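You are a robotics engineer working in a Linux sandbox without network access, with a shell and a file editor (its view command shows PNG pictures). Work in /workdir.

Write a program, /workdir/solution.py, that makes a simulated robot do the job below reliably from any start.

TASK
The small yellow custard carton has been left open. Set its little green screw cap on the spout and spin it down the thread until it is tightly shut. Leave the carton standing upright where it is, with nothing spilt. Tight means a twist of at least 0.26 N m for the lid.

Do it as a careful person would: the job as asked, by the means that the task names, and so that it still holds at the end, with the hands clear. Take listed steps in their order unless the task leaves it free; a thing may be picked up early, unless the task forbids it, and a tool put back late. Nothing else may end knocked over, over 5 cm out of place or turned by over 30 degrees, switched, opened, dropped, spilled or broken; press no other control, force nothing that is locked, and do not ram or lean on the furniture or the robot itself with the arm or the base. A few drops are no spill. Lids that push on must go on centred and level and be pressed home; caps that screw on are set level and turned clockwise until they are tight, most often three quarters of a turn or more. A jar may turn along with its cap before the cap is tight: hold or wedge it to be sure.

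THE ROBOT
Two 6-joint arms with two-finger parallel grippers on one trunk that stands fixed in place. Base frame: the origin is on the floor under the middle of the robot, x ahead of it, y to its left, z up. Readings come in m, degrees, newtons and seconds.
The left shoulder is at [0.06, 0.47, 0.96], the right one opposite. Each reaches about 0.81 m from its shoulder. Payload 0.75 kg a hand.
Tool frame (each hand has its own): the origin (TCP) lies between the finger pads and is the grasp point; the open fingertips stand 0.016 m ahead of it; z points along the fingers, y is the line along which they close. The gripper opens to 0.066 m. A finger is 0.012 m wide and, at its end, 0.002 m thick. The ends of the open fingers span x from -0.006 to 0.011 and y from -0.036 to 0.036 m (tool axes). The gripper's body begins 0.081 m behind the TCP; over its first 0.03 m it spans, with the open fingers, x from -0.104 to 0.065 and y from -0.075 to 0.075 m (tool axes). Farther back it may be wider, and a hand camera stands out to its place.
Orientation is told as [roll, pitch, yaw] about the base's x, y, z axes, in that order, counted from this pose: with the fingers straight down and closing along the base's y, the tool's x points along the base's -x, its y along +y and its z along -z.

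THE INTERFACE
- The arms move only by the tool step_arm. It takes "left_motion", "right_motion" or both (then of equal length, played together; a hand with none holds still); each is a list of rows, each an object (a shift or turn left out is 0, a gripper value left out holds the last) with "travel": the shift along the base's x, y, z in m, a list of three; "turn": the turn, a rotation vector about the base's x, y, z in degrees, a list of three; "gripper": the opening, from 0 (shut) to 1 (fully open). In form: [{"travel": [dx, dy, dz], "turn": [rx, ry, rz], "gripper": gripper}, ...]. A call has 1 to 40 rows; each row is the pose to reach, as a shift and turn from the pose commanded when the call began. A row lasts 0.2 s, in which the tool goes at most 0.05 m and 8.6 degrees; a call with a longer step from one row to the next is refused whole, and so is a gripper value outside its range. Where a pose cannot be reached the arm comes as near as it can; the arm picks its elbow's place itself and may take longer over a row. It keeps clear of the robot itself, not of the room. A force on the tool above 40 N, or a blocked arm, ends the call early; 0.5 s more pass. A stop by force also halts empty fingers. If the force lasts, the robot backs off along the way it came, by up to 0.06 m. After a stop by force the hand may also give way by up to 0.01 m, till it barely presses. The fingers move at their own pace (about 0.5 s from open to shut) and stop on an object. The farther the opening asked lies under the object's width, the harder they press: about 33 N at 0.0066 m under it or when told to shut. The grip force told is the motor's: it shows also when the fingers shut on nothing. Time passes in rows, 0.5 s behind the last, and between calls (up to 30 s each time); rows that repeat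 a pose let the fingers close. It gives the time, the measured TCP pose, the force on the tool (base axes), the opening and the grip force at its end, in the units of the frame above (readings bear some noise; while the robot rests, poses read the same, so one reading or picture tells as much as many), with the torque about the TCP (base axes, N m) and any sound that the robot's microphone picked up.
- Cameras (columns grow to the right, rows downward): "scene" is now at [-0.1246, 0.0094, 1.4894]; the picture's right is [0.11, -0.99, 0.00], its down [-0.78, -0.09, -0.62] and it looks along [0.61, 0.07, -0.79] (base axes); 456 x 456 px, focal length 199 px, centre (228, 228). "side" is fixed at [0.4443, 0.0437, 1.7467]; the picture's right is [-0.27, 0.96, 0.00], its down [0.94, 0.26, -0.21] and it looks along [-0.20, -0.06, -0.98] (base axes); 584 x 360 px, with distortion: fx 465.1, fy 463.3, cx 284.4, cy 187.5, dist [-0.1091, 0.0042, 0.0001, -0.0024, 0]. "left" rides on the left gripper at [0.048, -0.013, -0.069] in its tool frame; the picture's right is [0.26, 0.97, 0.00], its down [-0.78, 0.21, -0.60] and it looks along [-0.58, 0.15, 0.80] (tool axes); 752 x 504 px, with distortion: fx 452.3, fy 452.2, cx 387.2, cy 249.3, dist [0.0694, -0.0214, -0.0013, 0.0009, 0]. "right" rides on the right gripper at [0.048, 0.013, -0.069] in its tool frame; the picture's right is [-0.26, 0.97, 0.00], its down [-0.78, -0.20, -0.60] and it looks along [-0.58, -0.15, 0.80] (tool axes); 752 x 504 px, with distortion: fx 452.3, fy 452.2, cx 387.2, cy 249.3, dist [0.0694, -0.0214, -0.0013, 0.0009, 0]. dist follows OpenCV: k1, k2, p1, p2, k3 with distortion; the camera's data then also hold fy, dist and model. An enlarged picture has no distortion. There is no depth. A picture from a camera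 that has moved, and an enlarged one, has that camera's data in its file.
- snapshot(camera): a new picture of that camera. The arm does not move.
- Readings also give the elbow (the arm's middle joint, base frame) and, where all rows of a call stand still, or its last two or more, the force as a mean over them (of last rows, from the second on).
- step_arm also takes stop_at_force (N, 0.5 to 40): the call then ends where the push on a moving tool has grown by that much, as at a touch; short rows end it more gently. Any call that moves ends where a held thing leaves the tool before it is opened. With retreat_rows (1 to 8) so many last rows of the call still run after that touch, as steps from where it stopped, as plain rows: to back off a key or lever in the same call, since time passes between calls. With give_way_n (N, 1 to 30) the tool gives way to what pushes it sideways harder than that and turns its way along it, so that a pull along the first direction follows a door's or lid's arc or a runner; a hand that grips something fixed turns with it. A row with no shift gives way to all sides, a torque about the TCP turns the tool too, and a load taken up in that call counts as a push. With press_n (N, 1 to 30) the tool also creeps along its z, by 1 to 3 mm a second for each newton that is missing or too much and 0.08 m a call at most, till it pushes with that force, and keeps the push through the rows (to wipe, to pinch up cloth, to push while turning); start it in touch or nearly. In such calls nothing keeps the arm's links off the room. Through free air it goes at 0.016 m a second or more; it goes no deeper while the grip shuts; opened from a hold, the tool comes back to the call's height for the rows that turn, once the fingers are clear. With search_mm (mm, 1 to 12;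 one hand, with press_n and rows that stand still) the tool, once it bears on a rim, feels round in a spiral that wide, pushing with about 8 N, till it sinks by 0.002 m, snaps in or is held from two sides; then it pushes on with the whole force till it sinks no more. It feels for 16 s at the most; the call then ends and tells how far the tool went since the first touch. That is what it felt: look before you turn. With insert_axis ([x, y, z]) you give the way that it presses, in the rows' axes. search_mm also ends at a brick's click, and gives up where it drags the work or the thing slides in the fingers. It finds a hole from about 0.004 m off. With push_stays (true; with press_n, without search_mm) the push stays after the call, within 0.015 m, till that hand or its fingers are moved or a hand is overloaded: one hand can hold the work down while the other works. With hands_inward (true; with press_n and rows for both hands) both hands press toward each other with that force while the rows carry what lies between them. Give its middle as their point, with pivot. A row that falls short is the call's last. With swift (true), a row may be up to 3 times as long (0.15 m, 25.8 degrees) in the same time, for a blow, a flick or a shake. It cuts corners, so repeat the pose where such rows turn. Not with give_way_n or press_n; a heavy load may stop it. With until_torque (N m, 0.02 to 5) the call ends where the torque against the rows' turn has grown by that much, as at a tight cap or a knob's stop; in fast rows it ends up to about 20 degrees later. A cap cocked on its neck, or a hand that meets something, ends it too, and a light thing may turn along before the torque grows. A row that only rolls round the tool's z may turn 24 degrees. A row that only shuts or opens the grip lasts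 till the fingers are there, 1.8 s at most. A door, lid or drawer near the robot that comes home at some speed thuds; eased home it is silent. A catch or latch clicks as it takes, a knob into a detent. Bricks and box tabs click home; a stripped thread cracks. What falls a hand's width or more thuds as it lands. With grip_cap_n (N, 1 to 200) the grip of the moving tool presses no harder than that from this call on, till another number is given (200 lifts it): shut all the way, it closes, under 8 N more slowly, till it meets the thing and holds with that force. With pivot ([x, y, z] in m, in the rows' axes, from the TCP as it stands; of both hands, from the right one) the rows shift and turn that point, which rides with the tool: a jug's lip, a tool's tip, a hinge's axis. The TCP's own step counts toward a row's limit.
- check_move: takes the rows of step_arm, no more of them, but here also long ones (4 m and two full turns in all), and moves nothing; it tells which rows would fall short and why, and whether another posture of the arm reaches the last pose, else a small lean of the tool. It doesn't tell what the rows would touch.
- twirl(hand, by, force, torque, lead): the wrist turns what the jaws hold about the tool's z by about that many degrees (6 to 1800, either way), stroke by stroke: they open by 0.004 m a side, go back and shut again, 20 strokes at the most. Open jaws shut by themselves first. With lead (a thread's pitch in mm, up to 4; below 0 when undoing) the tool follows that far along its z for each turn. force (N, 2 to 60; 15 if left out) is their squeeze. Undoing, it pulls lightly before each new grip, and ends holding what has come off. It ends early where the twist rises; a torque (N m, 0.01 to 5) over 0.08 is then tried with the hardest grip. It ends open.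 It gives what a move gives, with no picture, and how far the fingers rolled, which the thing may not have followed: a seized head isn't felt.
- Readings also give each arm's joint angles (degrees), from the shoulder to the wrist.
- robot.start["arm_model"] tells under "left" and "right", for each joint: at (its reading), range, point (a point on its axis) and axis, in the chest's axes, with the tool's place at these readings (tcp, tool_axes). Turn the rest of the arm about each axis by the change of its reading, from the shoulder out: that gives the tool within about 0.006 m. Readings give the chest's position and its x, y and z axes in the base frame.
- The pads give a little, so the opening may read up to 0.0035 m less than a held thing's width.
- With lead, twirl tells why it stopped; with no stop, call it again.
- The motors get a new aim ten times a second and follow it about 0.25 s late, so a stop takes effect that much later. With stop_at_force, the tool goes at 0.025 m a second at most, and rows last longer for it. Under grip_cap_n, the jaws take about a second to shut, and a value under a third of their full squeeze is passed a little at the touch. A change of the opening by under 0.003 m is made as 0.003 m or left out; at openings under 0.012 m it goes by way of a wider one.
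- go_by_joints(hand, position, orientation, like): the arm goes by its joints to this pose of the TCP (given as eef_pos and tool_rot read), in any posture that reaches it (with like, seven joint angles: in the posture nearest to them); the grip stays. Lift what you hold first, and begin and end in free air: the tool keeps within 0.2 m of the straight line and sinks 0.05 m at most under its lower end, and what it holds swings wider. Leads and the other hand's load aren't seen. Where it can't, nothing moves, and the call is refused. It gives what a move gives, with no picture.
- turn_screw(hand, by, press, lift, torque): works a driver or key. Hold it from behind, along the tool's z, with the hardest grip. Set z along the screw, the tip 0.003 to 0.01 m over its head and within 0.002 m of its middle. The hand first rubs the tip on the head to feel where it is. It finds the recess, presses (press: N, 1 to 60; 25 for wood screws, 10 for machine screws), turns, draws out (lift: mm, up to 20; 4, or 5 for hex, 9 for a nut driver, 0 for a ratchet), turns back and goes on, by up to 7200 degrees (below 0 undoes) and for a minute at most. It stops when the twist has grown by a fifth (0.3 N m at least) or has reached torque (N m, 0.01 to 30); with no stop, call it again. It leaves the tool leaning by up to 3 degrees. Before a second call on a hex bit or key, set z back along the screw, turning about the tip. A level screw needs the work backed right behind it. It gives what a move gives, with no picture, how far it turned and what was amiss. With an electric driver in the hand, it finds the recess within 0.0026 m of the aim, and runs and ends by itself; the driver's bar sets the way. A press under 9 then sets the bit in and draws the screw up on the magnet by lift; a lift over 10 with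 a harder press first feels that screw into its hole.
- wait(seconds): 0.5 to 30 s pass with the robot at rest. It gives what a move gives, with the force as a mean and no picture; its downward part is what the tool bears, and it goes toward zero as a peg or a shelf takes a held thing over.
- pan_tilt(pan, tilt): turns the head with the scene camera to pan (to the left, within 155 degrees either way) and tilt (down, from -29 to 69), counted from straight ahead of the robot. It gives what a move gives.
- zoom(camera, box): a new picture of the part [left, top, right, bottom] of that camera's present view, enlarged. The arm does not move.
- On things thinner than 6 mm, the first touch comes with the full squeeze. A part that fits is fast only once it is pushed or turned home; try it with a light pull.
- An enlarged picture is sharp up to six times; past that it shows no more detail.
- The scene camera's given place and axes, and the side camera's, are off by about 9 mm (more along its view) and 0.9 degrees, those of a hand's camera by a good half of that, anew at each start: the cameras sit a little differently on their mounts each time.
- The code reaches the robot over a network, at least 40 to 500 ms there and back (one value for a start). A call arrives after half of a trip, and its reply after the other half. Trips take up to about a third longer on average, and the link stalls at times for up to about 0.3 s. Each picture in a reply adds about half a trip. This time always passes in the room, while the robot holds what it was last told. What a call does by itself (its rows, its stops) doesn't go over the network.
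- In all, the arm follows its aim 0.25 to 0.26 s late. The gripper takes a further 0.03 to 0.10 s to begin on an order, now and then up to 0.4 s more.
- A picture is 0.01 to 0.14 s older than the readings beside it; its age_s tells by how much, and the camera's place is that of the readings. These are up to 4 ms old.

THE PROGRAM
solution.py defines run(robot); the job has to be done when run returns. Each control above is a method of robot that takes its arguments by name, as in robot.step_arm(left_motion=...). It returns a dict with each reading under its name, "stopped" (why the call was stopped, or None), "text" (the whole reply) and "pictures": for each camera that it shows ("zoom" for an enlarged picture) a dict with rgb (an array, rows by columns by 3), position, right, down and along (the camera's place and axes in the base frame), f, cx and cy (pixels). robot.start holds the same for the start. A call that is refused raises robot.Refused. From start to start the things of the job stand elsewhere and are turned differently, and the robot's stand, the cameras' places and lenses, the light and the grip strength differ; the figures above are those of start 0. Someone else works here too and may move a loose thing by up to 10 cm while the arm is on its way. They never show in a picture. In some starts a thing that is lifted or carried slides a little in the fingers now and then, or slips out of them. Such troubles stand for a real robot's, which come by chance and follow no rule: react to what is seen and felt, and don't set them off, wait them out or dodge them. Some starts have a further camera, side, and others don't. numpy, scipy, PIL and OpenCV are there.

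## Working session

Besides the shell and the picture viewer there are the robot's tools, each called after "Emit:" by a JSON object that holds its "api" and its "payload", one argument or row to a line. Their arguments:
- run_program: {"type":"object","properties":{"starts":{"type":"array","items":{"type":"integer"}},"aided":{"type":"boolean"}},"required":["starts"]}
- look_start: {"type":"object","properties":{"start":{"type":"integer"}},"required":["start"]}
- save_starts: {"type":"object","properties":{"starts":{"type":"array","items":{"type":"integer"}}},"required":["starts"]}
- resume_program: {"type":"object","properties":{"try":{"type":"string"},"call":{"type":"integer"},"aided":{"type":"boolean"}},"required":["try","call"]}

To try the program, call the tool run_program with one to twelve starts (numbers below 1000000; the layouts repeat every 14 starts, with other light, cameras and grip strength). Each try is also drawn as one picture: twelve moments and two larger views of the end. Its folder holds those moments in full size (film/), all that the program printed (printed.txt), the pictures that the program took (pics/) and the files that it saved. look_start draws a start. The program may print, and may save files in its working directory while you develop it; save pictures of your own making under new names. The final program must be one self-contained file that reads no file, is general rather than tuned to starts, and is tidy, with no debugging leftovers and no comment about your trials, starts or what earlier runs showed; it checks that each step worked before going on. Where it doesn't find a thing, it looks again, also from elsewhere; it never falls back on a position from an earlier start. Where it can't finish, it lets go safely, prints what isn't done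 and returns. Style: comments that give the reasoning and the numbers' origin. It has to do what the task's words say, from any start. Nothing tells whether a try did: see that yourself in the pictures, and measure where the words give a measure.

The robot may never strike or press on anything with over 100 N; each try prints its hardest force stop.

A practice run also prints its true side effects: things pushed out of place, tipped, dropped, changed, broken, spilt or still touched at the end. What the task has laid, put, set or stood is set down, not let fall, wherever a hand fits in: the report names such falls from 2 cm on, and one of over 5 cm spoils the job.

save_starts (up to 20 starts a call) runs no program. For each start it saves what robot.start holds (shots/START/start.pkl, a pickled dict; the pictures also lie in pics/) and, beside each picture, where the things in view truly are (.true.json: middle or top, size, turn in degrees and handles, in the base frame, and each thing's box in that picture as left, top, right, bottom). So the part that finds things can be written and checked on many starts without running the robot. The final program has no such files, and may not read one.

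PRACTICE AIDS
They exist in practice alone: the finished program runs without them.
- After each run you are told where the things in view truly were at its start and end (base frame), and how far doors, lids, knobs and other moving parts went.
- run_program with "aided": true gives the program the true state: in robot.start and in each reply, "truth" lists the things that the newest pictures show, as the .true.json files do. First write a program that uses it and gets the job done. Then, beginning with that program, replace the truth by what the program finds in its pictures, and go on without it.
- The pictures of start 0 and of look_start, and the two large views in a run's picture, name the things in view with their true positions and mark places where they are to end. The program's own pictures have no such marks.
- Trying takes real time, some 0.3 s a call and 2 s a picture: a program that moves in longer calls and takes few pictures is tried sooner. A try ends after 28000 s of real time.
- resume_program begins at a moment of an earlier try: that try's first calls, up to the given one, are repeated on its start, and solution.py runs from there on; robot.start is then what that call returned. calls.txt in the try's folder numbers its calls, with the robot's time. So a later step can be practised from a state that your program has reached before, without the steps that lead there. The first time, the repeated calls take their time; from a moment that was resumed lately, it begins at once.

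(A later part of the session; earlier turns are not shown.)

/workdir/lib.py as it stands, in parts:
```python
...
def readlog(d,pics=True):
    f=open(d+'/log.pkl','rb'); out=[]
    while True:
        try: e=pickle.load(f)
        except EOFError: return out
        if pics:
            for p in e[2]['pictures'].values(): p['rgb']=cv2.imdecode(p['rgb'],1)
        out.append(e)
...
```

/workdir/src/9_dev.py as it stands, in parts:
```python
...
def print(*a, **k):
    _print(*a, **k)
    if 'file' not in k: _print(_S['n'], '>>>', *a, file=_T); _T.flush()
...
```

```bash
cd /workdir && cat src/4_job.py; cat src/9_dev.py
```

```text
# ---------------------------------------------------------------- the job

# A fit is believed from this quality on, which lies between what true and false fits reach.
# Less of the white spout shows than of the cap.
SURE, SURE_SPOUT = 0.5, 0.45
# The pictures tell the cap's depth to 0.5 mm.
ON_THREAD, SNUG = SEATED - 0.0012, DOWN - 0.0007
TIGHT = 0.26  # N m


def in_work_area(place):
    return 0.25 < place[0] < 0.72 and abs(place[1]) < 0.5


def holds_cap(arm):
    return abs(arm.gap - 2 * CAP_RADIUS) < 0.004


class Job:
    def __init__(self, robot):
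        self.robot = robot
        left, right = self.arms = [Arm(robot, 'left'), Arm(robot, 'right')]
        left.other, right.other = right, left
        self.carton = self.cap = None  # as the last survey found them
        self.carrier = self.held = self.lean = None  # the arm with the loose cap, and how it has it
        self.turner = self.holder = None  # the arms that are at the cap and at the carton
        self.capped, self.depth, self.yaw = None, 0.0, 0.0  # as the turning hand last saw them
        self.home = None  # the carton before any stroke, as that hand saw it
        self.drag = 0.35  # N m: the least twist read in a stroke, which is the wrist's own friction
        self.seated = self.tight = False

    # ------------------------------------------------------------ getting about

    def travel(self, arm, pose, opening=None):
        """Go to a pose by way of the free air over the carton."""
        self.rise(arm)
        arm.move(np.r_[pose[0][:2], max(pose[0][2], TRAVEL_HEIGHT)], pose[1], opening=opening)
        if pose[0][2] < TRAVEL_HEIGHT:
            self.check_carton_stayed()
            arm.move(*pose)

    def rise(self, arm):
        if arm.place[2] < TRAVEL_HEIGHT - 0.015:
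            arm.move(*backed_off(arm.pose), step=0.012)
        if arm.place[2] < TRAVEL_HEIGHT - 0.015:
            arm.move(np.r_[arm.place[:2], TRAVEL_HEIGHT], arm.axes)

    def park(self, arm, heading=-20):
        """Wait at the side, out of the head camera's way."""
        pose = np.array([0.3, 0.42 * arm.side, 1.12]), orient(heading * arm.side, 25)
        if arm is self.holder:
            arm.grip(1.0)
            arm.move(*backed_off(arm.pose, 0.06), step=0.012)
            arm.move(arm.place - 0.08 * arm.axes[:, 2] + 0.08 * UP, arm.axes)
            arm.go_by_joints(*pose)
            self.holder = None
        elif norm(pose[0] - arm.place) > 0.02 or norm(turn_vector(pose[1] @ arm.axes.T)) > 5:
            if arm is not self.carrier and arm.gap < 0.04:
                arm.grip(CAP_OPENING)
            self.rise(arm)
            arm.move(*pose, step=0.03)

    def clear_away(self):
        self.turner = None
        for arm in sorted(self.arms, key=lambda arm: arm is self.holder):
            self.park(arm)

    def get_ready(self):
        self.clear_away()
        for arm in self.arms:
            for heading in (-20, -65, 5, -45):
                if arm.calibration < 0.8:  # against a dark background the fit is poorer
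                    self.park(arm, heading)
                    arm.calibrate()
            if arm.calibration < SURE:
                raise Trouble(f'the {arm.hand} camera does not show its fingers')

    # ------------------------------------------------------------ finding things

    def overview(self, camera):
        return View(self.robot.snapshot(camera=camera)['pictures'][camera])

    def overviews(self):
        """Cameras to search with, each time from another point of view."""
        yield 'scene'
        if 'side' in self.robot.start['pictures']:
            yield 'side'
        self.robot.pan_tilt(pan=0, tilt=45)
        yield 'scene'
        for arm in self.arms:  # from the sides, the hands see behind the carton
            for heading in (-55, -80):
                arm.move(np.array([0.42, 0.3 * arm.side, 1.11]), orient(heading * arm.side, 15))
                yield arm.hand
            self.park(arm)

    def enlarged(self, camera, view, place):
        """A view of the 28 cm about a place."""
        size = np.minimum(np.full(2, int(280 * view.pixels_per_mm(place))), view.size)
        box = box_about(view.project(place), size, view.size)
        return View(self.robot.zoom(camera=camera, box=box)['pictures']['zoom'])

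    def find_carton(self, camera, view):
        tried = []
        for pixel, _ in view.patches(YELLOW):
            middle = view.at_height(pixel, RIM_HEIGHT - 0.04)
            if in_work_area(middle) and len(tried) < 3 and all(norm(middle - t) > 0.06 for t in tried):
                tried.append(middle)
                close = self.enlarged(camera, view, middle)
                fit = close.locate_carton(carton_outline, middle + 0.04 * UP, range(0, 180, 12), 0.06)
                if fit.quality > SURE:  # at this range, height tells distance better than size
                    return standing(close.at_height(close.project(fit.place), RIM_HEIGHT), fit.yaw)
        return None

    def find_cap(self, view):
        for pixel, area in view.patches(GREEN):
            height = RIM_HEIGHT - DOWN  # it may be on the carton
            if norm((view.at_height(pixel, height) - self.carton.place)[:2]) > 0.04:
                height = COUNTER
            place = view.at_height(pixel, height + CAP_HEIGHT / 2)
            if in_work_area(place) and area < (50 * view.pixels_per_mm(place)) ** 2:
                return standing(place - CAP_HEIGHT / 2 * UP)
        return None

    def survey(self, with_cap):
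        self.clear_away()
        self.carton = self.cap = None
        for camera in self.overviews():
            view = self.overview(camera)
            self.carton = self.carton or self.find_carton(camera, view)
            if self.carton and with_cap:
                self.cap = self.find_cap(view)
            if self.carton and (self.cap or not with_cap):
                return
        raise Trouble('the cap is not in sight' if self.carton else 'the carton is not in sight')

    def check_carton_stayed(self):
        """The arm may hide the carton, but whatever shows of it must be in the old place."""
        view = self.overview('scene')
        for pixel, _ in view.patches(YELLOW)[:1]:
            shifts = [norm((view.at_height(pixel, height) - self.carton.place)[:2])
                      for height in np.linspace(COUNTER, RIM_HEIGHT, 8)]
            if 0.04 < min(shifts) < 0.2:
                raise Trouble('the carton has been moved')

    def looks(self, arm, point, reach):
        """A hand's views of a point, each with how far round it to search.

        Its picture ends 2 cm under the fingers' line, which a step back mends; a held cap may
        hide the point, which a step up mends.
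        """
        yield arm.look(point), reach
        place, axes = arm.pose
        carton = self.carton if point[2] < RIM_HEIGHT - 0.06 else None
        for back, up in ((0.015, 0.0), (0.03, 0.0), (0.0, 0.015)):
            pose = place - back * level(heading_of(axes[:, 2])) + up * UP, axes
            if room(arm, [pose], carton) > 0.005:
                arm.settle(*pose, 0.003)
            yield arm.look(point), reach + 0.012

    # ------------------------------------------------------------ setting the cap on

    def see_cap(self, arm, guess, reach):
        for view, reach in self.looks(arm, guess.place, reach):
            cap = view.locate(cap_outline, guess.place, guess.axis, reach)
            if cap.quality > SURE:
                return cap
        raise Trouble('the cap is not where it was')

    def take_cap(self, arm, cap, heading, lean):
        """From hovering, get the fingers round the cap to within 2 mm, and shut them."""
        for _ in range(5):
            arm.settle(*cap_grasp(cap, heading, lean), 0.0013)
            cap = cap._replace(place=self.see_cap(arm, cap, 0.008).place)
            if norm(cap_grasp(cap, heading, lean)[0] - arm.place) < 0.002:
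                arm.grip(0.0)
                if holds_cap(arm):
                    return cap
                break
        raise Trouble('the fingers do not get hold of the cap')

    def carried(self):
        """The place and axis of the cap in the fingers."""
        place, axes = self.carrier.pose
        return place + axes @ self.held[0], axes @ self.held[1]

    def note_held(self, cap):
        self.held = (cap.place - self.carrier.place) @ self.carrier.axes, cap.axis @ self.carrier.axes

    def see_held(self, view, slack=5.0):
        """The cap in the fingers, where it may have slid, or tipped by some degrees of slack."""
        if not holds_cap(self.carrier):
            raise Trouble('the cap is not in the fingers')
        cap = view.locate(cap_outline, *self.carried(), 0.008, slack)
        if cap.quality < SURE:
            raise Trouble('the cap does not show clearly in the fingers')
        self.note_held(cap)
        return cap

    def pick(self, arm, grasp):
        _, heading, lean = grasp
        self.travel(arm, backed_off(cap_grasp(self.cap, heading, lean)), CAP_OPENING)
        cap = self.see_cap(arm, self.cap, 0.035)
        arm.settle(*cap_grasp(cap, heading, lean, HOVER), 0.003, step=0.012)
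        cap = self.take_cap(arm, self.see_cap(arm, cap, 0.012), heading, lean)
        self.carrier, self.lean = arm, lean
        self.note_held(cap)
        arm.move(arm.place + 0.015 * UP, arm.axes, step=0.008)
        self.see_held(arm.look(self.carried()[0]))

    def carrying_pose(self, goal, rise, heading=None):
        """The tool's pose that has the held cap square over goal."""
        axes = self.carrier.axes if heading is None else orient(heading, self.lean)
        axes = swing(axes @ self.held[1], goal.axis) @ axes
        return goal.place + rise * goal.axis - axes @ self.held[0], axes

    def set_down(self, spot):
        arm = self.carrier
        heading = plan_grasp(arm, spot, self.lean, self.carton).heading
        self.travel(arm, backed_off(self.carrying_pose(spot, 0.0, heading)))
        arm.settle(*self.carrying_pose(spot, 0.014), 0.003, step=0.012)
        for _ in range(2):
            arm.press(-UP)
        arm.grip(CAP_OPENING)
        self.carrier = None

    def free_spots(self):
        """Places on the counter before and beside the carton, 4 cm or more from its edge."""
        spots = [np.r_[self.carton.place[:2], COUNTER] + distance * level(heading)
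                 for distance in (0.14, 0.18) for heading in (180, 210, 150, 240, 120, 270)]
        return [standing(spot) for spot in spots if spot[0] > 0.345 and abs(spot[1]) < 0.25]

    def fetch_cap(self):
        margin, arm, grasp = plan_carry(self.arms, self.cap, self.carton, self.carton)
        if margin < 0.02:
            # The arm that reaches the spout finds the carton in its way: bring the cap round first.
            plans = [(plan_carry(self.arms, self.cap, spot, self.carton),
                      plan_carry(self.arms, spot, self.carton, self.carton)[0], spot)
                     for spot in self.free_spots()]
            there, onward, spot = max(plans, key=lambda plan: min(plan[0][0], plan[1]))
            if min(there[0], onward) > margin + 0.005:
                self.pick(*there[1:])
                self.set_down(spot)
                self.survey(with_cap=True)
                margin, arm, grasp = plan_carry(self.arms, self.cap, self.carton, self.carton)
        if margin < 0.005:
            raise Trouble('no arm can take the cap to the spout')
        self.pick(arm, grasp)

    def see_spout(self, guess, reach, slack=5.0):
        for view, reach in self.looks(self.carrier, (guess.place + self.carried()[0]) / 2, reach):
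            view.hide_cap(self.see_held(view, slack))
            spout = view.locate(spout_outline, guess.place, guess.axis, reach)
            if spout.quality > SURE_SPOUT:
                return spout
        raise Trouble('the spout is not where it was')

    def seat_cap(self):
        """The cap has under 1 mm of play on the spout, less than the arm's scatter. So it is
        aimed at the middle again and again, sliding lightly on the rim, till it sinks."""
        arm, spout = self.carrier, self.carton
        heading = plan_grasp(arm, spout, self.lean).heading
        self.travel(arm, backed_off(self.carrying_pose(spout, 0.0, heading)))
        spout = self.see_spout(spout, 0.035)
        arm.move(*self.carrying_pose(spout, 0.016), step=0.012)
        for _ in range(5):
            spout = self.see_spout(spout, 0.012)
            arm.settle(*self.carrying_pose(spout, 0.007), 0.0015)
            spout = self.see_spout(spout, 0.008, 0.2)  # this close, it misleads about the cap's tilt
            arm.settle(*self.carrying_pose(spout, 0.003), 0.001)
            seat = self.carrying_pose(spout, -SEATED)
            for _ in range(6):
                arm.move(*seat, step=0.002, push=-1.0 * spout.axis)
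                sunk = (arm.place - seat[0]) @ spout.axis < 0.001
                if sunk:
                    break
            # A cap that has caught the thread would lift the carton, so in doubt it is let go.
            place, axis = self.carried()
            cap, depth = arm.look(place).locate_capped(place, axis, 0.006)
            if depth > ON_THREAD if cap.quality > SURE else sunk:
                arm.grip(CAP_OPENING)
                self.carrier, self.turner, self.capped = None, arm, spout._replace(place=place)
                self.hover(heading, self.lean)
                return
            arm.move(arm.place + 0.012 * spout.axis, arm.axes, step=0.004)
        raise Trouble('the cap does not go onto the spout')

    def cap_is_on(self):
        """Whether the cap that the survey found sits on the thread already."""
        if self.cap.place[2] < RIM_HEIGHT - 0.03:
            return False
        with suppress(Trouble):
            self.come_to_cap()
            if self.depth > ON_THREAD:
                return True
        self.survey(with_cap=True)
        return False

    def put_cap_on(self):
        if self.carrier and not holds_cap(self.carrier):
            self.carrier = None
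        self.survey(with_cap=not self.carrier)
        if not self.carrier and not self.cap_is_on():
            self.fetch_cap()
        if self.carrier:
            self.seat_cap()
        if self.depth < ON_THREAD:
            raise Trouble('the cap did not stay level on the spout')
        self.seated = True
        print(f'The cap sits {1e3 * self.depth:.1f} mm deep on the spout.')

    # ------------------------------------------------------------ screwing it down

    def hover(self, heading, lean):
        """Bring the open fingers over the cap from this side, and measure cap and carton."""
        arm, guess = self.turner, self.capped
        low = (cap_grasp(guess, heading, lean, HOVER)[0] - arm.place) @ guess.axis
        if low > 0.005:
            arm.move(arm.place + low * guess.axis, arm.axes, step=0.006)
        for rise in (HOVER, HOVER, HOVER + 0.006, HOVER - 0.003):
            arm.settle(*cap_grasp(guess, heading, lean, rise), 0.004)
            view = arm.look(guess.place)
            cap, depth = view.locate_capped(guess.place, guess.axis, 0.014)
            if cap.quality > SURE:
                view.hide_cap(cap)
                yaw = view.carton_yaw(cap.place + depth * cap.axis, cap.axis)
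                self.yaw += wrap(yaw - self.yaw, 180)
                self.capped, self.depth = cap, depth
                return cap
            guess = self.see_cap(arm, guess, 0.02)  # the spout may be cut off by the picture's edge
        raise Trouble('the cap does not show on the spout')

    def bearing(self):
        """The turning hand's heading and lean."""
        fingers = self.turner.axes[:, 2] @ upright(self.capped.axis)
        return np.array([heading_of(fingers), angle_between(fingers, -UP)])

    def hover_round(self, heading, lean):
        """Hover round the cap to this side. Gives the cap as seen on the way, turned to each heading.

        The arm's error changes by up to 0.4 mm a degree, so it looks every 25 degrees or so.
        """
        start = self.bearing()
        count = max(1, int(np.ceil((np.abs([heading, lean] - start).max() - 5) / 22)))
        seen = [(self.capped.place, upright(self.capped.axis, start[0]))]
        for bearing in np.linspace(start, [heading, lean], count + 1)[1:]:
            cap = self.hover(*bearing)
            seen.append((cap.place, upright(cap.axis, bearing[0])))
        return seen

    def carton_seen(self):
        return standing([*self.capped.place[:2], RIM_HEIGHT], self.yaw)

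    def nearer_arm(self):
        return min(self.arms, key=lambda arm: norm(self.carton.place - arm.shoulder))

    def come_to_cap(self):
        """Bring the nearer arm over the capped spout that the last survey found."""
        self.turner, self.capped = self.nearer_arm(), self.carton
        lean = self.next_stroke().lean
        heading = plan_grasp(self.turner, self.capped, lean).heading
        self.travel(self.turner, backed_off(cap_grasp(self.capped, heading, lean)), CAP_OPENING)
        self.capped = self.see_cap(self.turner, self.capped, 0.035)
        self.hover(heading, lean)

    def be_at_cap(self):
        if self.turner is not self.nearer_arm():
            before = self.carton_seen()
            self.survey(with_cap=False)
            self.come_to_cap()
            now = self.carton_seen()
            if self.home and norm(now.place - before.place) > 0.03:  # someone has given it a new place
                self.home = standing(now.place, self.home.yaw + wrap(now.yaw - before.yaw, 180))
        self.home = self.home or self.carton_seen()

    def next_stroke(self):
        carton, other_hand = self.carton_seen(), None
        if self.holder:  # the carton tells better than that arm's readings where its hand is
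            heading = heading_of(self.holder.axes[:, 2])
            heading += wrap(self.yaw - heading, 180)
            other_hand = balls(carton_grasp(carton, heading), 1.0)
        stroke = plan_stroke(self.turner, carton, other_hand)
        if not stroke:
            raise Trouble('there is no room to turn the cap')
        return stroke

    def turn_cap(self, first, last, lean, press=5):
        """One stroke from heading first to heading last, pressing (N) to follow the thread.
        Gives the twist (N m) felt at its end."""
        arm = self.turner
        if np.abs(self.bearing() - [last, lean]).max() > 5:
            self.hover_round(last, lean)
        arc = self.hover_round(first, lean)[::-1]
        cap = self.take_cap(arm, self.capped, first, lean)
        arc[0] = cap.place, arc[0][1]
        if not self.holder and self.depth > SNUG:
            # A free carton wanders as it turns. Up to 1 cm a stroke it can be led back without tipping.
            stray = (self.home.place - arc[-1][0]) * [1, 1, 0]
            leads = np.linspace(0, min(1, 0.008 / (norm(stray) + 1e-9)), len(arc))
            arc = [(place + lead * stray, axes) for (place, axes), lead in zip(arc, leads)]
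        frames = [frame for ends in zip(arc, arc[1:]) for frame in line(*ends, 1, 4)]
        grip = (arm.place - cap.place) @ arc[0][1], arc[0][1].T @ arm.axes
        arm.follow([(place + R @ grip[0], R @ grip[1]) for place, R in frames],
                   push=-press * cap.axis, rest=2)
        twist = abs(arm.torque @ cap.axis)
        self.drag = min(self.drag, twist)
        arm.follow([arm.pose], rest=0)  # or the hand would drop as the fingers open
        arm.grip(CAP_OPENING)
        self.capped = Fit(1.0, *arc[-1])
        self.hover(last, lean)
        return twist - self.drag

    def turn_into_reach(self):
        """The heading from which the other hand can hold the carton. Where there is none yet,
        screw on without it: once the cap is snug, the carton turns along."""
        for _ in range(10):
            carton = self.carton_seen()
            for needed in range(0, 180, 10):
                turned = standing(carton.place, carton.yaw - needed)
                heading = plan_hold(self.turner.other, self.turner, turned)
                if heading is not None:
                    break
            else:
                raise Trouble('the other hand does not reach the carton')
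            if not needed:
                return heading
            first, last, lean = self.next_stroke()
            loose = 360 * max(SNUG - self.depth, 0) / PITCH
            self.turn_cap(min(first, last + loose + needed + 15), last, lean)
        raise Trouble('the carton does not turn to where it can be held')

    def hold_carton(self, heading):
        arm, carton = self.turner.other, self.carton_seen()
        first, last, lean = plan_stroke(self.turner, carton, balls(carton_grasp(carton, heading), 1.0))
        self.hover_round(last if self.turner.side > 0 else first, lean)  # as far off as can be
        arm.grip(1.0)
        place, axes = carton_grasp(carton, heading, 0.15)
        self.holder = arm
        arm.go_by_joints(place + 0.08 * UP, axes)
        # A level hand truly lies up to 5 cm and 8 degrees from its readings, so it comes in by sight.
        for back, reach in ((0.11, 0.07), (0.05, 0.025), (0.0, 0.012)):
            for lower in (0.0, 0.008, -0.008):
                place, axes = carton_grasp(carton, heading, back)
                arm.settle(place - lower * UP, axes, 0.003, step=0.012)
                fit = arm.snapshot().locate_carton(carton_part(0.04), carton.place, [carton.yaw],
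                                                   reach, carton.axis)
                if fit.quality > SURE:
                    carton = fit
                    break
            else:
                raise Trouble('the carton does not show to the holding hand')
        arm.settle(*carton_grasp(carton, heading), 0.0013)
        arm.grip(0.0, force=20)  # enough for twice the twist, and easy on the card
        if abs(arm.gap - 2 * CARTON_HALF[1]) > 0.008:
            raise Trouble('the fingers missed the carton')
        self.hover(*self.bearing())  # the grip may have shifted it

    def tighten(self):
        """Turn on with the carton held until the cap is down, and the fingers slip round it.

        A snug cap has 63 degrees to go, or 108 if the picture errs; the rest is the arms' give.
        """
        self.be_at_cap()
        self.hold_carton(self.turn_into_reach())
        held_at, past_snug = self.yaw, 0
        for _ in range(14):
            first, last, lean = self.next_stroke()
            past_snug = past_snug + first - last if self.depth > SNUG else 0
            twist = self.turn_cap(first, last, lean)
            print(f'The cap is {1e3 * self.depth:.1f} mm deep and takes a twist of {twist:.2f} N m.')
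            if abs(self.yaw - held_at) > 25:
                raise Trouble('the carton turns in the fingers')
            if past_snug > 125 and self.depth > SNUG and twist > TIGHT:
                self.tight = True
                return
        raise Trouble('the cap does not get tight')

    def put_back(self):
        """Let go of the carton and turn it back by its cap, which takes a tenth of the cap's twist."""
        if self.holder and self.turner:
            self.park(self.holder)
        self.be_at_cap()
        for _ in range(6):
            first, last, lean = self.next_stroke()
            askew = self.home.yaw - self.yaw
            if abs(askew) < 10:  # the arm's own error makes up to 7 degrees
                return
            if askew > 0:
                self.turn_cap(max(last, first - askew), first, lean, press=0)
            else:
                self.turn_cap(first, max(last, first + askew), lean, press=0)
        raise Trouble('the carton does not turn back')

    # ------------------------------------------------------------ the whole

    def work(self):
        """Do the steps that are left."""
        if min(arm.calibration for arm in self.arms) < SURE:
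            self.get_ready()
        if not self.seated:
            self.put_cap_on()
        if not self.tight:
            self.tighten()
        self.leave()

    def leave(self):
        if self.carrier and holds_cap(self.carrier):
            self.survey(with_cap=False)
            self.set_down(max(self.free_spots(), key=lambda spot: plan_grasp(
                self.carrier, spot, self.lean, self.carton).room))
        if self.home:
            self.put_back()
        self.clear_away()

    def attempt(self, step, tries):
        for _ in range(tries):
            try:
                step()
                return True
            except (Trouble, self.robot.Refused) as trouble:
                print(f'Trouble: {trouble}.')
                self.turner = None  # whatever comes next begins with a fresh look
        return False


def run(robot):
    job = Job(robot)
    if job.attempt(job.work, 6):
        print('The carton is tightly shut.')
        return
    if not job.attempt(job.leave, 1):
        job.attempt(job.clear_away, 2)
        print('Not done: things may not stand as they stood.')
    if not job.tight:
        print('Not done: the cap is', 'not known to be tight.' if job.seated else 'not on the spout.')


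# ---- development wrapper
import sys, time, pickle as _pk
sys.path.insert(0, '/workdir')
import lib as _lib
np.set_printoptions(precision=1, suppress=True, linewidth=200)
_T = open('trace.txt', 'w')
_S = {'n': 0, 'truth': ''}
def _t(*a):
    print(_S['n'], *a, file=_T); _T.flush()
_print = print
def print(*a, **k):
    _print(*a, **k)
    if 'file' not in k: _print(_S['n'], '>>>', *a, file=_T); _T.flush()
class _Log(_lib.Logged):
    def _put(s, name, k, r):
        super()._put(name, k, r); _S['n'] += name != 'start'
        if r.get('truth') is not None:
            _S['truth'] = ' '.join('%s %s y%d t%d' % (x['name'][:3], np.round(np.array(x['centre']) * 1e3).astype(int), x['yaw'], x['tilt']) if x else '-' for x in (_lib.thing(r, 'lid'), _lib.thing(r, 'custard carton')))
def _wrapfit(name):
    f = getattr(View, name)
    def g(self, *a, **k):
        _S['d'] = _S.get('d', 0) + 1
        r = f(self, *a, **k); _S['d'] -= 1
        if not _S['d']:
            if name == 'carton_yaw': _t('    yaw %.0f' % r)
            else:
                fit = r if isinstance(r, Fit) else r[0]
                _t('   ', (a[0].__name__ if name == 'locate' else name)[:13], 'q%.2f' % fit.quality, fit.place * 1e3, fit.axis[:2] * 57.3, 'yaw %.0f' % fit.yaw if 'carton' in name else '', '' if fit is r else 'depth %.1f' % (r[1] * 1e3), _S['truth'])
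        return r
    setattr(View, name, g)
for _n in ('locate', 'locate_carton', 'locate_capped', 'carton_yaw'): _wrapfit(_n)
def _wraparm(name):
    f = getattr(Arm, name)
    def g(self, *a, **k):
        _S['a'] = _S.get('a', 0) + 1
        try: return f(self, *a, **k)
        finally:
            _S['a'] -= 1
            if not _S['a']:
                _t(' ', self.hand[0].upper(), name, self.place * 1e3, _lib.headtilt(self.axes).round().astype(int), ('err %s' % ((self.place - a[0]) * 1e3)) if name in ('move', 'settle') else 'gap %.1f eff %s %.2f %s' % (self.gap * 1e3, self.efforts[:5], self.efforts[5], 'tz %.2f ' % self.torque[2] + _S['truth']))
    setattr(Arm, name, g)
for _n in ('move', 'settle', 'grip', 'press', 'go_by_joints', 'follow'): _wraparm(_n)
def _wrapjob(name):
    f = getattr(Job, name)
    def g(self, *a, **k):
        _t('==', name, *[np.round(x) if isinstance(x, (float, np.floating, int)) else getattr(x, 'hand', x) for x in a if not isinstance(x, Fit)]); return f(self, *a, **k)
    setattr(Job, name, g)
for _n in ('survey', 'pick', 'set_down', 'seat_cap', 'turn_cap', 'hold_carton', 'put_back'): _wrapjob(_n)
_run = run
def run(robot):
    _run(_Log(robot))

class _Stop(BaseException): pass
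class _Hybrid:
    """replays the first n calls of a logged try, then goes live"""
    def __init__(s, live, tryname, n, stop=False):
        s._L = _lib.readlog('/workdir/runs/' + tryname); s._live, s._n, s._i, s._stop = live, n, 0, stop
        s.start, s.Refused = s._L[0][2], live.Refused
    def __getattr__(s, name):
        def f(**k):
            if s._i == s._n and s._stop: s._stop = False; raise _Stop
            s._i += 1
            if s._i > s._n: return getattr(s._live, name)(**k)
            n, kk, r = s._L[s._i]; assert n == name, (n, name, s._i); return r
        return f
def _job_at(robot, tryname, n):
    job = Job(_Log(_Hybrid(robot, tryname, n, True)))
    try:
        job.attempt(job.work, 6)
    except _Stop: pass
    return job
```

```bash
cd /workdir && sed -n 120,260p runs/027_start2043/trace.txt; cat runs/027_start2043/calls.txt | sed -n 40,52p | cut -c1-400
```

```text
103 == survey
104   L move [ 508.6  220.  1070.4] [-64  53  -5] err [ 0.1 -0.3  0.4]
105   L move [ 296.9  421.2 1125.8] [-21  25   1] err [-3.1  1.2  5.8]
106   R grip [ 531.9  135.7 1023.3] [-12  86  57] gap 65.9 eff [-0.   1.5  1.1 -0.1 -0.2] -0.07 tz -0.17 
107   R move [ 491.8   90.8 1010.7] [ 3 85 42] err [  1.8  -2.  -14.9]
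108   R move [ 437.5   34.7 1101.8] [-3 85 48] err [1.7 0.9 6.2]
109   R go_by_joints [ 303.3 -419.8 1116.7] [20 24  0] gap 65.9 eff [-0.3 -2.2  1.7  0.1  0.3] -0.01 tz -0.08 
111     locate_carton q0.65 [ 534.6  153.7 1021.1] [-3.3  0.3] yaw 45  
112   L move [ 497.   168.6 1067.5] [-24  44   0] err [  1.8  -0.8 -10.5]
114   L move [ 494.1  169.  1081.9] [-24  46  -1] err [-1.1 -0.4  4.6]
115     cap_outline q0.92 [ 531.1  168.3 1009.7] [ 3.8 -1.7]   
116   L settle [ 516.3  174.7 1041.7] [-24  41   0] err [-1.2  0.4 -0.2]
117     locate_capped q0.68 [ 531.8  166.4 1011.5] [ 2.3 -1.3]  depth 4.5 
117     yaw 41
117 == hold_carton 46.0
118   L settle [ 518.9  181.2 1040.9] [-44  47  -2] err [-0.2  1.  -1.9]
119     locate_capped q0.66 [ 527.7  160.1 1011.6] [ 2.8 -0.8]  depth 4.5 
119     yaw 40
120   L settle [ 520.7  182.7 1040.6] [-64  53  -5] err [ 0.8  0.3 -1.5]
121     locate_capped q0.67 [ 525.9  157.4 1015.7] [ 2.4 -0.2]  depth 4.5 
121     yaw 39
122   R grip [ 301.7 -420.7 1115.1] [20 24  0] gap 65.9 eff [ 0.3  0.9  1.1  0.  -0.4] -0.00 tz 0.03 
123   R go_by_joints [ 410.4   38.7 1058.9] [46 70 -1] gap 65.9 eff [-0.2  3.6 -1.  -0.1 -0.4] -0.07 tz -0.38 
124   R settle [435.9  71.1 990.2] [46 76  0] err [-2.2  0.4  0.2]
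125     locate_carton q0.95 [ 551.3  150.5 1031.4] [6.9 0.8] yaw 38  
126   R settle [ 496.4   97.7 1003.5] [25 76 21] err [ 0.4  0.5 -2.1]
127     locate_carton q0.93 [ 549.9  154.5 1029.6] [8.6 2.3] yaw 39  
128   R settle [ 529.5  137.  1000.6] [20 79 26] err [1.  0.9 0.4]
129     locate_carton q0.92 [ 544.9  151.8 1029.6] [ 4.  -0.7] yaw 39  
130   R settle [ 526.1  139.8 1033.1] [-24  86  70] err [ 0.2  4.7 35.5]
130 >>> Trouble: the right arm fell short of its goal.
130 == survey
131   L move [ 509.   220.3 1072.1] [-64  53  -5] err [1.1 0.1 1.3]
132   L move [ 297.2  420.3 1129. ] [-21  26   1] err [-2.8  0.3  9. ]
133   R grip [ 533.4  134.6 1026.4] [-20  86  66] gap 65.9 eff [-0.   2.1  1.3 -0.1 -0.2] -0.08 tz -0.19 
134   R move [ 493.    91.6 1015. ] [-2 86 47] err [  1.4   0.  -13.1]
135   R move [ 438.3   34.9 1106.1] [-11  86  56] err [0.9 0.7 6.8]
136   R go_by_joints [ 303.4 -420.  1116.7] [20 24  0] gap 65.9 eff [-0.4 -1.9  1.6  0.1  0.4] -0.01 tz -0.09 
138     locate_carton q0.54 [ 517.8  149.1 1034.3] [-2.1  0.9] yaw 45  
139   L move [ 496.1  168.8 1067.2] [-24  44   0] err [  0.7  -0.5 -10.8]
141   L move [ 496.   168.5 1083.1] [-23  46   0] err [ 0.6 -0.8  5.8]
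142     cap_outline q0.91 [ 530.4  168.4 1009.7] [ 3.  -1.2]   
143   L settle [ 515.5  175.2 1040.3] [-24  42   0] err [-0.9  0.5 -1.3]
144     locate_capped q0.75 [ 531.1  166.3 1011.4] [ 2.2 -1.3]  depth 4.6 
144     yaw 42
144 == hold_carton 42.0
145   L settle [ 519.5  181.3 1042.5] [-46  47  -3] err [ 0.6  0.4 -0.2]
146     locate_capped q0.68 [ 527.   159.3 1011.9] [ 2.7 -0.6]  depth 4.5 
146     yaw 41
147   L settle [ 522.   182.6 1041.7] [-69  54  -5] err [ 0.8  0.2 -0.5]
148     locate_capped q0.68 [ 525.4  157.1 1016.1] [2.3 0. ]  depth 4.5 
148     yaw 40
149   R grip [ 301.7 -420.6 1114.9] [20 24  0] gap 65.9 eff [ 0.2  0.6  0.7 -0.1 -0.2] -0.08 tz -0.01 
150   R go_by_joints [ 402.    47.  1059.2] [42 70 -1] gap 65.9 eff [-0.2  2.9 -1.4 -0.1 -0.4] -0.08 tz -0.36 
151   R settle [429.2  77.  989.8] [42 76  0] err [-2.  -0.  -0.2]
152     locate_carton q0.85 [ 551.   149.4 1035.5] [-1.5 -3.1] yaw 40  
153   R settle [496.8 102.2 996.5] [22 86 20] err [ 0.   0.3 -2. ]
154     locate_carton q0.98 [ 543.5  151.1 1035.9] [ 0.  -2.7] yaw 41  
155   R settle [ 526.   137.6 1000.6] [-49  88  90] err [ 0.4  0.9 -1.5]
156     locate_carton q0.78 [ 540.1  151.2 1034.8] [-1.  -2.7] yaw 41  
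160   R settle [ 522.7  136.7 1001.6] [-76  88 118] err [-0.1 -0.2  0.8]
161   R grip [ 522.6  136.7 1001.1] [-65  88 106] gap 46.5 eff [ 0.5 -0.7 -0.6  0.1  0.1] 0.09 tz 0.12 
162   L settle [ 519.4  180.4 1044.9] [-71  54  -4] err [-0.3 -0.  -1.2]
163     locate_capped q0.73 [ 524.5  158.2 1015.6] [ 2.4 -0.2]  depth 4.5 
163     yaw 40
163 == turn_cap -24.0 -79.0 55
164   L settle [ 520.6  182.2 1044.5] [-75  54  -5] err [-0.4  0.  -1.1]
165     locate_capped q0.70 [ 524.4  158.4 1016.3] [ 2.3 -0.2]  depth 4.5 
165     yaw 41
166   L settle [ 512.8  178.6 1046.8] [-59  53  -2] err [-0.8 -1.2  0.2]
167     locate_capped q0.73 [ 525.   157.6 1013.9] [ 2.5 -0.1]  depth 4.5 
167     yaw 42
168   L settle [ 507.8  174.9 1044.5] [-41  53  -2] err [-0.4  0.9  0. ]
169     locate_capped q0.69 [ 527.   159.9 1010.4] [ 2.7 -0.7]  depth 4.5 
169     yaw 41
170   L settle [ 506.9  169.3 1040.2] [-24  52   1] err [ 0.9 -0.1 -1.1]
171     locate_capped q0.69 [ 533.3  169.  1011.6] [ 1.7 -1.4]  depth 4.5 
171     yaw 43
173   L settle [ 527.5  171.2 1029.9] [-25  53   1] err [ 0.5 -0.4  0.3]
174     cap_outline q0.92 [ 532.1  167.9 1011.9] [ 2.  -1.3]   
175   L grip [ 527.   170.  1030.9] [-26  53   2] gap 26.0 eff [-0.8 -0.2  1.4  0.1 -0.1] 0.08 tz 0.06 
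176   L follow [ 524.7  165.  1035.3] [-76  55  -5] gap 26.2 eff [0.1 6.  1.1 0.2 0.5] 0.19 tz 0.34 
177   L follow [ 524.4  165.2 1035. ] [-76  55  -5] gap 26.2 eff [-0.2 -1.2 -1.4 -0.2 -0.2] 0.05 tz -0.19 
178   L grip [ 526.4  167.4 1034.1] [-77  54  -4] gap 46.2 eff [-0.2 -0.4 -0.9 -0.1  0.4] -0.02 tz 0.36 
179   L move [ 528.3  168.3 1045.7] [-77  54  -4] err [ 1.4  0.9 -0.3]
180   L settle [ 520.5  183.5 1045.8] [-75  54  -4] err [-0.4  1.1 -0.5]
181     locate_capped q0.71 [ 524.2  159.  1015.6] [ 2.2 -0.2]  depth 5.2 
181     yaw 41
181 >>> The cap is 5.2 mm deep and takes a twist of 0.00 N m.
181 == turn_cap -24.0 -69.0 45
182   L settle [ 519.3  176.1 1046.5] [-67  44  -2] err [ 0.1  1.2 -0.4]
183     locate_capped q0.74 [ 525.3  160.4 1013.1] [ 2.6 -0.8]  depth 5.1 
183     yaw 42
184   L settle [ 513.6  171.6 1045.1] [-45  42  -2] err [-1.1 -0.9  0.4]
185     locate_capped q0.72 [ 527.3  162.8 1010.6] [ 2.6 -1.1]  depth 5.2 
185     yaw 42
186   L settle [ 513.7  169.3 1039.2] [-24  42   1] err [ 0.7  0.2 -3.2]
187     locate_capped q0.72 [ 530.9  167.8 1011.2] [ 1.9 -1.3]  depth 5.2 
187     yaw 43
189   L settle [ 527.   168.8 1029.4] [-24  43   1] err [ 0.3 -0.7 -1. ]
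190     cap_outline q0.92 [ 531.3  167.2 1011.4] [ 1.8 -1.1]   
191   L grip [ 526.6  168.6 1029.7] [-25  43   1] gap 26.2 eff [ 0.3  0.2 -0.5  0.   0.4] 0.01 tz -0.07 
192   L follow [ 524.6  164.5 1031.8] [-66  44  -4] gap 26.3 eff [-0.8  5.1  0.9  0.3  0.7] 0.25 tz 0.29 
193   L follow [ 524.6  164.5 1031.4] [-67  44  -3] gap 26.3 eff [-0.1 -0.1  1.4 -0.1 -0.3] 0.04 tz -0.23 
194   L grip [ 525.   166.5 1030.2] [-67  43  -3] gap 46.3 eff [-0.  -0.8  0.2 -0.1 -0. ] -0.04 tz -0.02 
195   L move [ 526.6  167.  1044.6] [-67  43  -2] err [1.  0.7 0.5]
196   L settle [ 521.   176.8 1045.2] [-66  43  -3] err [0.5 0.8 0.7]
197     locate_capped q0.73 [ 525.3  160.6 1012.5] [ 2.4 -0.6]  depth 5.6 
197     yaw 42
197 >>> The cap is 5.6 mm deep and takes a twist of 0.00 N m.
197 == turn_cap -24.0 -69.0 45
198   L settle [ 514.6  173.7 1045.2] [-46  43  -1] err [-0.2  1.2  1.1]
199     locate_capped q0.75 [ 527.1  162.6 1009.9] [ 2.5 -0.9]  depth 5.6 
199     yaw 42
200   L settle [ 512.2  169.1 1038.8] [-24  42   0] err [-0.6  0.1 -2.8]
201     locate_capped q0.68 [ 531.2  167.9 1010.5] [ 1.8 -1.1]  depth 5.6 
201     yaw 42
202   L settle [ 527.4  169.5 1029.7] [-24  43   0] err [ 0.4 -0.1  0. ]
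203     cap_outline q0.94 [ 531.3  167.2 1011.3] [ 1.6 -0.9]   
204   L grip [ 526.9  168.6 1029.8] [-24  42   0] gap 26.0 eff [-0.   1.1 -0.3  0.1  0.5] 0.04 tz -0.07 
205   L follow [ 524.3  164.5 1031.9] [-66  44  -4] gap 26.2 eff [-1.1  5.1  0.7  0.2  0.6] 0.27 tz 0.22 
206   L follow [ 524.3  164.5 1031.6] [-66  44  -4] gap 26.2 eff [-0.4 -0.8 -1.9 -0.1  0.6] 0.15 tz 0.20 
207   L grip [ 524.8  166.3 1030.1] [-66  43  -3] gap 46.2 eff [-0.  -0.6 -1.2 -0.1  0.3] -0.05 tz 0.18 
208   L move [ 526.2  167.4 1041.1] [-66  42  -4] err [ 0.8  1.2 -2.4]
209   L settle [ 519.8  176.2 1043.9] [-67  43  -2] err [-0.6 -0.1  0.1]
210     locate_capped q0.71 [ 525.   160.8 1012.3] [ 2.4 -0.4]  depth 6.1 
210     yaw 42
210 >>> The cap is 6.1 mm deep and takes a twist of 0.00 N m.
210 == turn_cap -24.0 -69.0 45
211   L settle [ 513.2  173.6 1044.8] [-45  43  -1] err [-1.3  0.8  0.9]
212     locate_capped q0.75 [ 526.8  162.7 1009.4] [ 2.5 -0.6]  depth 6.2 
212     yaw 42
213   L settle [ 511.8  169.6 1038.6] [-24  42   0] err [-0.6  0.4 -2.5]
214     locate_capped q0.66 [ 530.7  168.3 1010. ] [ 1.8 -0.9]  depth 6.1 
214     yaw 43
216   L settle [ 527.   170.2 1028.2] [-24  43   0] err [ 0.5  0.2 -1. ]
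217     cap_outline q0.90 [ 530.7  167.4 1010.5] [ 1.7 -0.7]   
218   L grip [ 526.2  169.  1028.5] [-24  43   0] gap 26.5 eff [-0.3  0.3 -0.9  0.   0.4] 0.03 tz -0.14 
219   L follow [ 523.6  165.  1030.5] [-66  45  -4] gap 26.5 eff [-0.6  5.4  1.3  0.3  0.7] 0.23 tz 0.35 
220   L follow [ 523.6  165.  1030.2] [-66  44  -3] gap 26.5 eff [-0.9 -1.1 -1.3 -0.2  0.4] 0.07 tz 0.15 
221   L grip [ 525.   168.  1029.2] [-66  43  -3] gap 46.3 eff [ 0.5 -0.1 -0.9 -0.1  0.2] -0.09 tz 0.17 
40 58.1 s zoom
41 61.2 s step_arm
42 63.9 s go_by_joints
43 66.2 s step_arm
44 66.4 s snapshot
45 68.8 s step_arm
46 69.0 s snapshot
47 71.1 s step_arm
48 71.3 s snapshot
49 72.9 s step_arm
50 74.8 s step_arm
51 78.1 s step_arm
52 80.0 s step_arm
```

```bash
cd /workdir && cat lib.py | head -120; cat show.py; cat exp.sh; cat replay.py
```

```text
import numpy as np, cv2, pickle, json, time
from scipy.spatial.transform import Rotation as Rot
R0=np.diag([-1.,1,-1])
SH={'left':np.array([0.06,0.47,0.96]),'right':np.array([0.06,-0.47,0.96])}
def pose(r,h):
    return np.array(r[h+'_eef_pos'],float), Rot.from_euler('xyz',r[h+'_tool_rot'],degrees=True).as_matrix()@R0
def orient(head,tilt):
    return Rot.from_euler('yz',[-tilt,head],degrees=True).as_matrix()@R0
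def headtilt(R):
    e=Rot.from_matrix(R@R0).as_euler('xyz',degrees=True); return np.round([e[2],-e[1],e[0]],1)
def rv(R): return Rot.from_matrix(R).as_rotvec(degrees=True)
class Bot:
    def __init__(s,robot):
        s.robot=robot; s.r=robot.start; s.log=[]
    def step(s,h,rows,**k):
        s.r=s.robot.step_arm(**{h+'_motion':rows},**k); return s.r
    def rel(s,h,d=(0,0,0),w=(0,0,0),grip=None,v=0.03,a=6,hold=1,**k):
        d=np.array(d,float);w=np.array(w,float)
        n=int(max(1,np.ceil(np.linalg.norm(d)/v),np.ceil(np.linalg.norm(w)/a)))
        rows=[]
        for i in list(range(1,n+1))+[n]*hold:
            row={'travel':(d*i/n).tolist(),'turn':(w*i/n).tolist()}
            if grip is not None: row['gripper']=grip
            rows.append(row)
        return s.step(h,rows,**k)
    def go(s,h,p,R,**k):
        p0,Rc=pose(s.r,h)
        return s.rel(h,np.array(p)-p0,rv(R@Rc.T),**k)
    def show(s,h,tag=''):
        r=s.r;p,R=pose(r,h)
        print(tag,'t',r['clock'],p,headtilt(R),'F',r[h+'_wrist_force'],'T',r[h+'_wrist_torque'],'gap',r[h+'_finger_gap'],r[h+'_gripper_force'],'stop',r['stopped'])
def thing(r,name):
    t=r.get('truth')
    if t is None: return None
    if isinstance(t,dict): t=t['things']
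    for x in t:
        if x['name']==name: return x
def save(name,pic,r=None):
    d={k:v for k,v in pic.items()}
    if r is not None: d['r']={k:v for k,v in r.items() if k not in('pictures',)}
    pickle.dump(d,open(name+'.pkl','wb'))
class Logged:
    """records every call and reply (without pictures)"""
    def __init__(s,robot):
        s._r=robot; s.start=robot.start; s.Refused=robot.Refused; s._f=open('log.pkl','wb'); s._n=0
        s._put('start',{},robot.start)
    def _put(s,name,k,r):
        d={a:b for a,b in r.items() if a!='pictures'}
        d['pictures']={c:{a:(cv2.imencode('.png',b)[1] if a=='rgb' else b) for a,b in p.items()} for c,p in r.get('pictures',{}).items()}
        pickle.dump((name,k,d),s._f); s._f.flush()
    def __getattr__(s,name):
        f=getattr(s._r,name)
        def g(**k):
            r=f(**k); s._put(name,k,r); return r
        return g
def readlog(d,pics=True):
    f=open(d+'/log.pkl','rb'); out=[]
    while True:
        try: e=pickle.load(f)
        except EOFError: return out
        if pics:
            for p in e[2]['pictures'].values(): p['rgb']=cv2.imdecode(p['rgb'],1)
        out.append(e)
J6=[0,1,3,4,5,6]
class Kin:
    def __init__(s,start,h):
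        m=start['arm_model'][h]; c=np.array(start['chest position'])
        s.at=np.radians(m['at'])[J6]; s.pt=np.array(m['point'])[J6]+c; s.ax=np.array(m['axis'],float)[J6]
        s.ax/=np.linalg.norm(s.ax,axis=1)[:,None]
        s.p=np.array(m['tcp'])+c; s.R=Rot.from_matrix(np.array(m['tool_axes']).T).as_matrix()
    def fk(s,q):
        R=np.eye(3);t=np.zeros(3);A=[];P=[]
        for a,p,d in zip(s.ax,s.pt,q-s.at):
            A.append(R@a);P.append(R@p+t)
            M=cv2.Rodrigues(a*d)[0]; t=t+R@(p-M@p); R=R@M
        p=R@s.p+t; A=np.array(A)
        return p,R@s.R,np.vstack([np.cross(A,p-np.array(P)).T,A.T])
    def ik(s,p,R,q):
        q=q.copy()
        for i in range(50):
            a,B,J=s.fk(q); e=np.r_[p-a,Rot.from_matrix(R@B.T).as_rotvec()]
            if np.abs(e).max()<1e-6: break
            dq=np.linalg.solve(J.T@J+1e-6*np.eye(6),J.T@e); q+=dq*min(1,0.3/np.abs(dq).max())
        return q
def joints(r,h): return np.radians(r[h+'_joint angles'])[J6]
def efforts(K,r,h,q):
    """motor torque beyond gravity, signed like the joint's motion"""
    p,R,J=K.fk(q); F=np.array(r[h+'_wrist_force']);T=np.array(r[h+'_wrist_torque'])
    return -np.r_[(J[:3].T@F+J[3:].T@np.cross(-0.2*R[:,2],F))[:3],(J[3:].T@T)[3:]]
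import sys,cv2,sheet,numpy as np
from replay import *
def show(run,calls,out='v/a.png',cols=2,w=700,patch=None):
    g=load(run); F=Fake(run); V=g['View']; old=V.refine; ims={}
    def refine(self,outline,place,axes,*a,**k):
        f=old(self,outline,place,axes,*a,**k)
        if F.i in calls: ims.setdefault(F.i,[self,{}])[1][outline.__name__]=(outline,f)
        return f
    V.refine=refine; g['print']=lambda *a:None
    class Stop(BaseException): pass
    oi=V.__init__
    def init(self,*a,**k):
        if F.i>max(calls): raise Stop
        oi(self,*a,**k)
    V.__init__=init
    try: g['run'](F)
    except (Stop,IndexError): pass
    L=[]
    for i,(v,fits) in ims.items():
        im=np.clip(v.rgb[...,::-1],0,255).astype(np.uint8).copy(); im[v.hidden>0]=im[v.hidden>0]*0.8+np.array([0,0,30])
        for outline,f in fits.values():
            found,px,nr=v.lay_out(outline,f.place,f.axes); e,met,shown=v.nearest_edges(px,nr,found[:,6],max(2,round(0.4*v.pixels_per_mm(f.place))))
            for u,m,s in zip(px,met,shown):
                if s: cv2.circle(im,tuple(np.round(u).astype(int).tolist()),2,(255,255,0) if m else (0,0,255),-1)
        cv2.putText(im,str(i),(5,25),0,0.8,(0,255,255),2); L.append(im)
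    sheet.sheet(L,out,cols,w)
if __name__=='__main__': show(sys.argv[1],[int(a) for a in sys.argv[2:]])
#!/bin/bash
# solution.py = library + experiment file
cd /workdir; cat src/[1-4]_*.py src/9_dev.py $1 > solution.py; python3 -m py_compile solution.py
import lib,sys,numpy as np
def load(run):
    src=open(run+'/solution.py').read().split('# ---- development wrapper')[0]
    g={}; exec(src,g); return g
class Fake:
    class Refused(Exception): pass
    def __init__(s,run):
        s.L=lib.readlog(run); s.start=s.L[0][2]; s.i=0
    def __getattr__(s,name):
        def f(**k):
            s.i+=1; n,kk,r=s.L[s.i]; assert n==name,(n,name,s.i); return r
        return f
```

```bash
cd /workdir && cat > t_a.py <<'E'
import lib,numpy as np
np.set_printoptions(precision=1,suppress=True,linewidth=200)
L=lib.readlog('runs/027_start2043',pics=False)
for i in (42,43,45,47,49,76,103,130,151,153,155,157,158,159,160):
    n,k,r=L[i]
    print(i,n,r['right_joint angles'],r['right_eef_pos'],r['right_elbow'],r['stopped'])
    if i in(49,76): 
        print(r['text'][:900]); 
        for row in k['right_motion']: print(np.array(row['travel'])*1e3,np.array(row['turn']))
print(L[0][2]['arm_model']['right']['range'])
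E
python3 t_a.py
```

```text
42 go_by_joints [59.3, 18.8, 0.0, 90.2, -84.5, 12.8, 88.6] [0.4141, 0.0403, 1.0593] [0.1381, -0.3379, 1.2252] None
43 step_arm [58.4, 31.7, 0.0, 87.3, -142.0, 18.6, 146.2] [0.4397, 0.0721, 0.9901] [0.1687, -0.2921, 1.1839] None
45 step_arm [54.6, 41.1, 0.0, 70.2, -144.1, 13.1, 149.8] [0.4965, 0.0987, 1.0013] [0.2, -0.2729, 1.147] None
47 step_arm [54.2, 53.7, 0.0, 48.3, -120.6, 8.4, 126.5] [0.5293, 0.137, 1.0007] [0.2221, -0.2451, 1.09] None
49 step_arm [55.0, 53.1, 0.0, 48.2, -143.2, 12.9, 147.3] [0.5226, 0.1434, 1.0297] [0.2181, -0.2439, 1.092] None
clock: 72.9
left_eef_pos: [0.5235, 0.1822, 1.0397]
left_tool_rot: [-4.9, -53.5, -68.9]
left_wrist_force: [-6.6, 1.7, -0.2]
left_wrist_torque: [0.05, -0.08, 0.11]
left_finger_gap: 0.0462
left_gripper_force: 0.1
left_joint angles: [17.4, 18.1, 0.0, 85.0, 54.8, 56.2, -77.7]
left_elbow: [0.2029, 0.4251, 1.2269]
right_eef_pos: [0.5226, 0.1434, 1.0297]
right_tool_rot: [74.3, -86.5, -27.0]
right_wrist_force: [13.0, 12.4, -6.6]
right_wrist_torque: [-0.19, 0.28, 0.25]
right_finger_gap: 0.0659
right_gripper_force: 0.1
right_joint angles: [55.0, 53.1, 0.0, 48.2, -143.2, 12.9, 147.3]
right_elbow: [0.2181, -0.2439, 1.092]
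right joints allow a turn about the tool's z of: [30.0, -320.0]
chest position: [-0.0001, 0.0, 0.9602]
chest axes: [[1.0, 0.0, 0.0], [0.0, 1.0, 0.0], [0.0, 0.0, 1.0]]
head pan, tilt: [-7.6, 33.5]
[-6.   1.7 28.8] [ 2.9 -3.4  0.2]
[-12.1   3.3  57.6] [ 5.7 -6.9  0.5]
[-12.1   3.3  57.6] [ 5.7 -6.9  0.5]
76 step_arm [55.0, 52.9, 0.0, 48.1, -134.2, 13.7, 139.1] [0.5279, 0.1381, 1.0324] [0.2178, -0.2451, 1.0941] None
clock: 119.1
left_eef_pos: [0.5228, 0.1834, 1.0388]
left_tool_rot: [-4.8, -53.0, -63.8]
left_wrist_force: [-5.5, 1.4, 0.8]
left_wrist_torque: [0.03, -0.09, 0.13]
left_finger_gap: 0.0462
left_gripper_force: 0.1
left_joint angles: [18.6, 15.8, 0.0, 88.4, 53.6, 50.7, -73.9]
left_elbow: [0.1922, 0.4259, 1.232]
right_eef_pos: [0.5279, 0.1381, 1.0324]
right_tool_rot: [73.0, -85.9, -27.8]
right_wrist_force: [18.4, 18.2, -8.9]
right_wrist_torque: [-0.2, 0.29, 0.28]
right_finger_gap: 0.0659
right_gripper_force: 0.0
right_joint angles: [55.0, 52.9, 0.0, 48.1, -134.2, 13.7, 139.1]
right_elbow: [0.2178, -0.2451, 1.0941]
right joints allow a turn about the tool's z of: [30.0, -310.0]
chest position: [-0.0001, 0.0, 0.9602]
chest axes: [[1.0, 0.0, 0.0], [0.0, 1.0, 0.0], [0.0, 0.0, 1.0]]
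head pan, tilt: [-7.6, 33.5]
[-2.5 -0.5 30.5] [ 2.6 -2.7  0. ]
[-5.1 -1.1 61. ] [ 5.2 -5.3  0. ]
[-7.1 -2.1 60.2] [ 6.8 -7.8  0.2]
[-7.1 -2.1 60.2] [ 6.8 -7.8  0.2]
103 step_arm [55.0, 53.2, 0.0, 47.6, -135.3, 12.8, 139.7] [0.5262, 0.1408, 1.0301] [0.218, -0.2439, 1.0921] None
130 step_arm [54.9, 52.8, 0.0, 48.0, -137.0, 12.8, 141.5] [0.5261, 0.1398, 1.0331] [0.218, -0.245, 1.0939] None
151 step_arm [61.7, 32.3, 0.0, 86.1, -123.5, 23.1, 130.7] [0.4292, 0.077, 0.9898] [0.1602, -0.285, 1.1818] None
153 step_arm [56.7, 44.2, 0.0, 69.9, -142.0, 24.5, 147.2] [0.4968, 0.1022, 0.9965] [0.1982, -0.26, 1.1339] None
155 step_arm [56.2, 55.7, 0.0, 49.6, -135.8, 20.9, 139.7] [0.526, 0.1376, 1.0006] [0.216, -0.236, 1.08] None
157 step_arm [56.9, 55.6, 0.0, 49.7, -136.0, 21.8, 139.2] [0.5202, 0.1415, 1.0034] [0.2139, -0.2341, 1.08] None
158 step_arm [56.5, 55.0, 0.0, 51.2, -139.1, 22.2, 142.4] [0.5215, 0.1377, 1.0027] [0.2151, -0.2369, 1.083] None
159 step_arm [56.4, 55.0, 0.0, 51.2, -139.0, 22.2, 142.4] [0.5227, 0.1368, 1.0027] [0.2151, -0.2369, 1.083] None
160 step_arm [56.4, 55.1, 0.0, 51.2, -138.8, 22.2, 142.2] [0.5227, 0.1367, 1.0016] [0.2151, -0.2369, 1.083] None
[[-175.0, 175.0], [-104.0, 70.0], [0.0, 0.0], [2.0, 178.0], [-175.0, 175.0], [-105.0, 126.0], [-175.0, 175.0]]
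```

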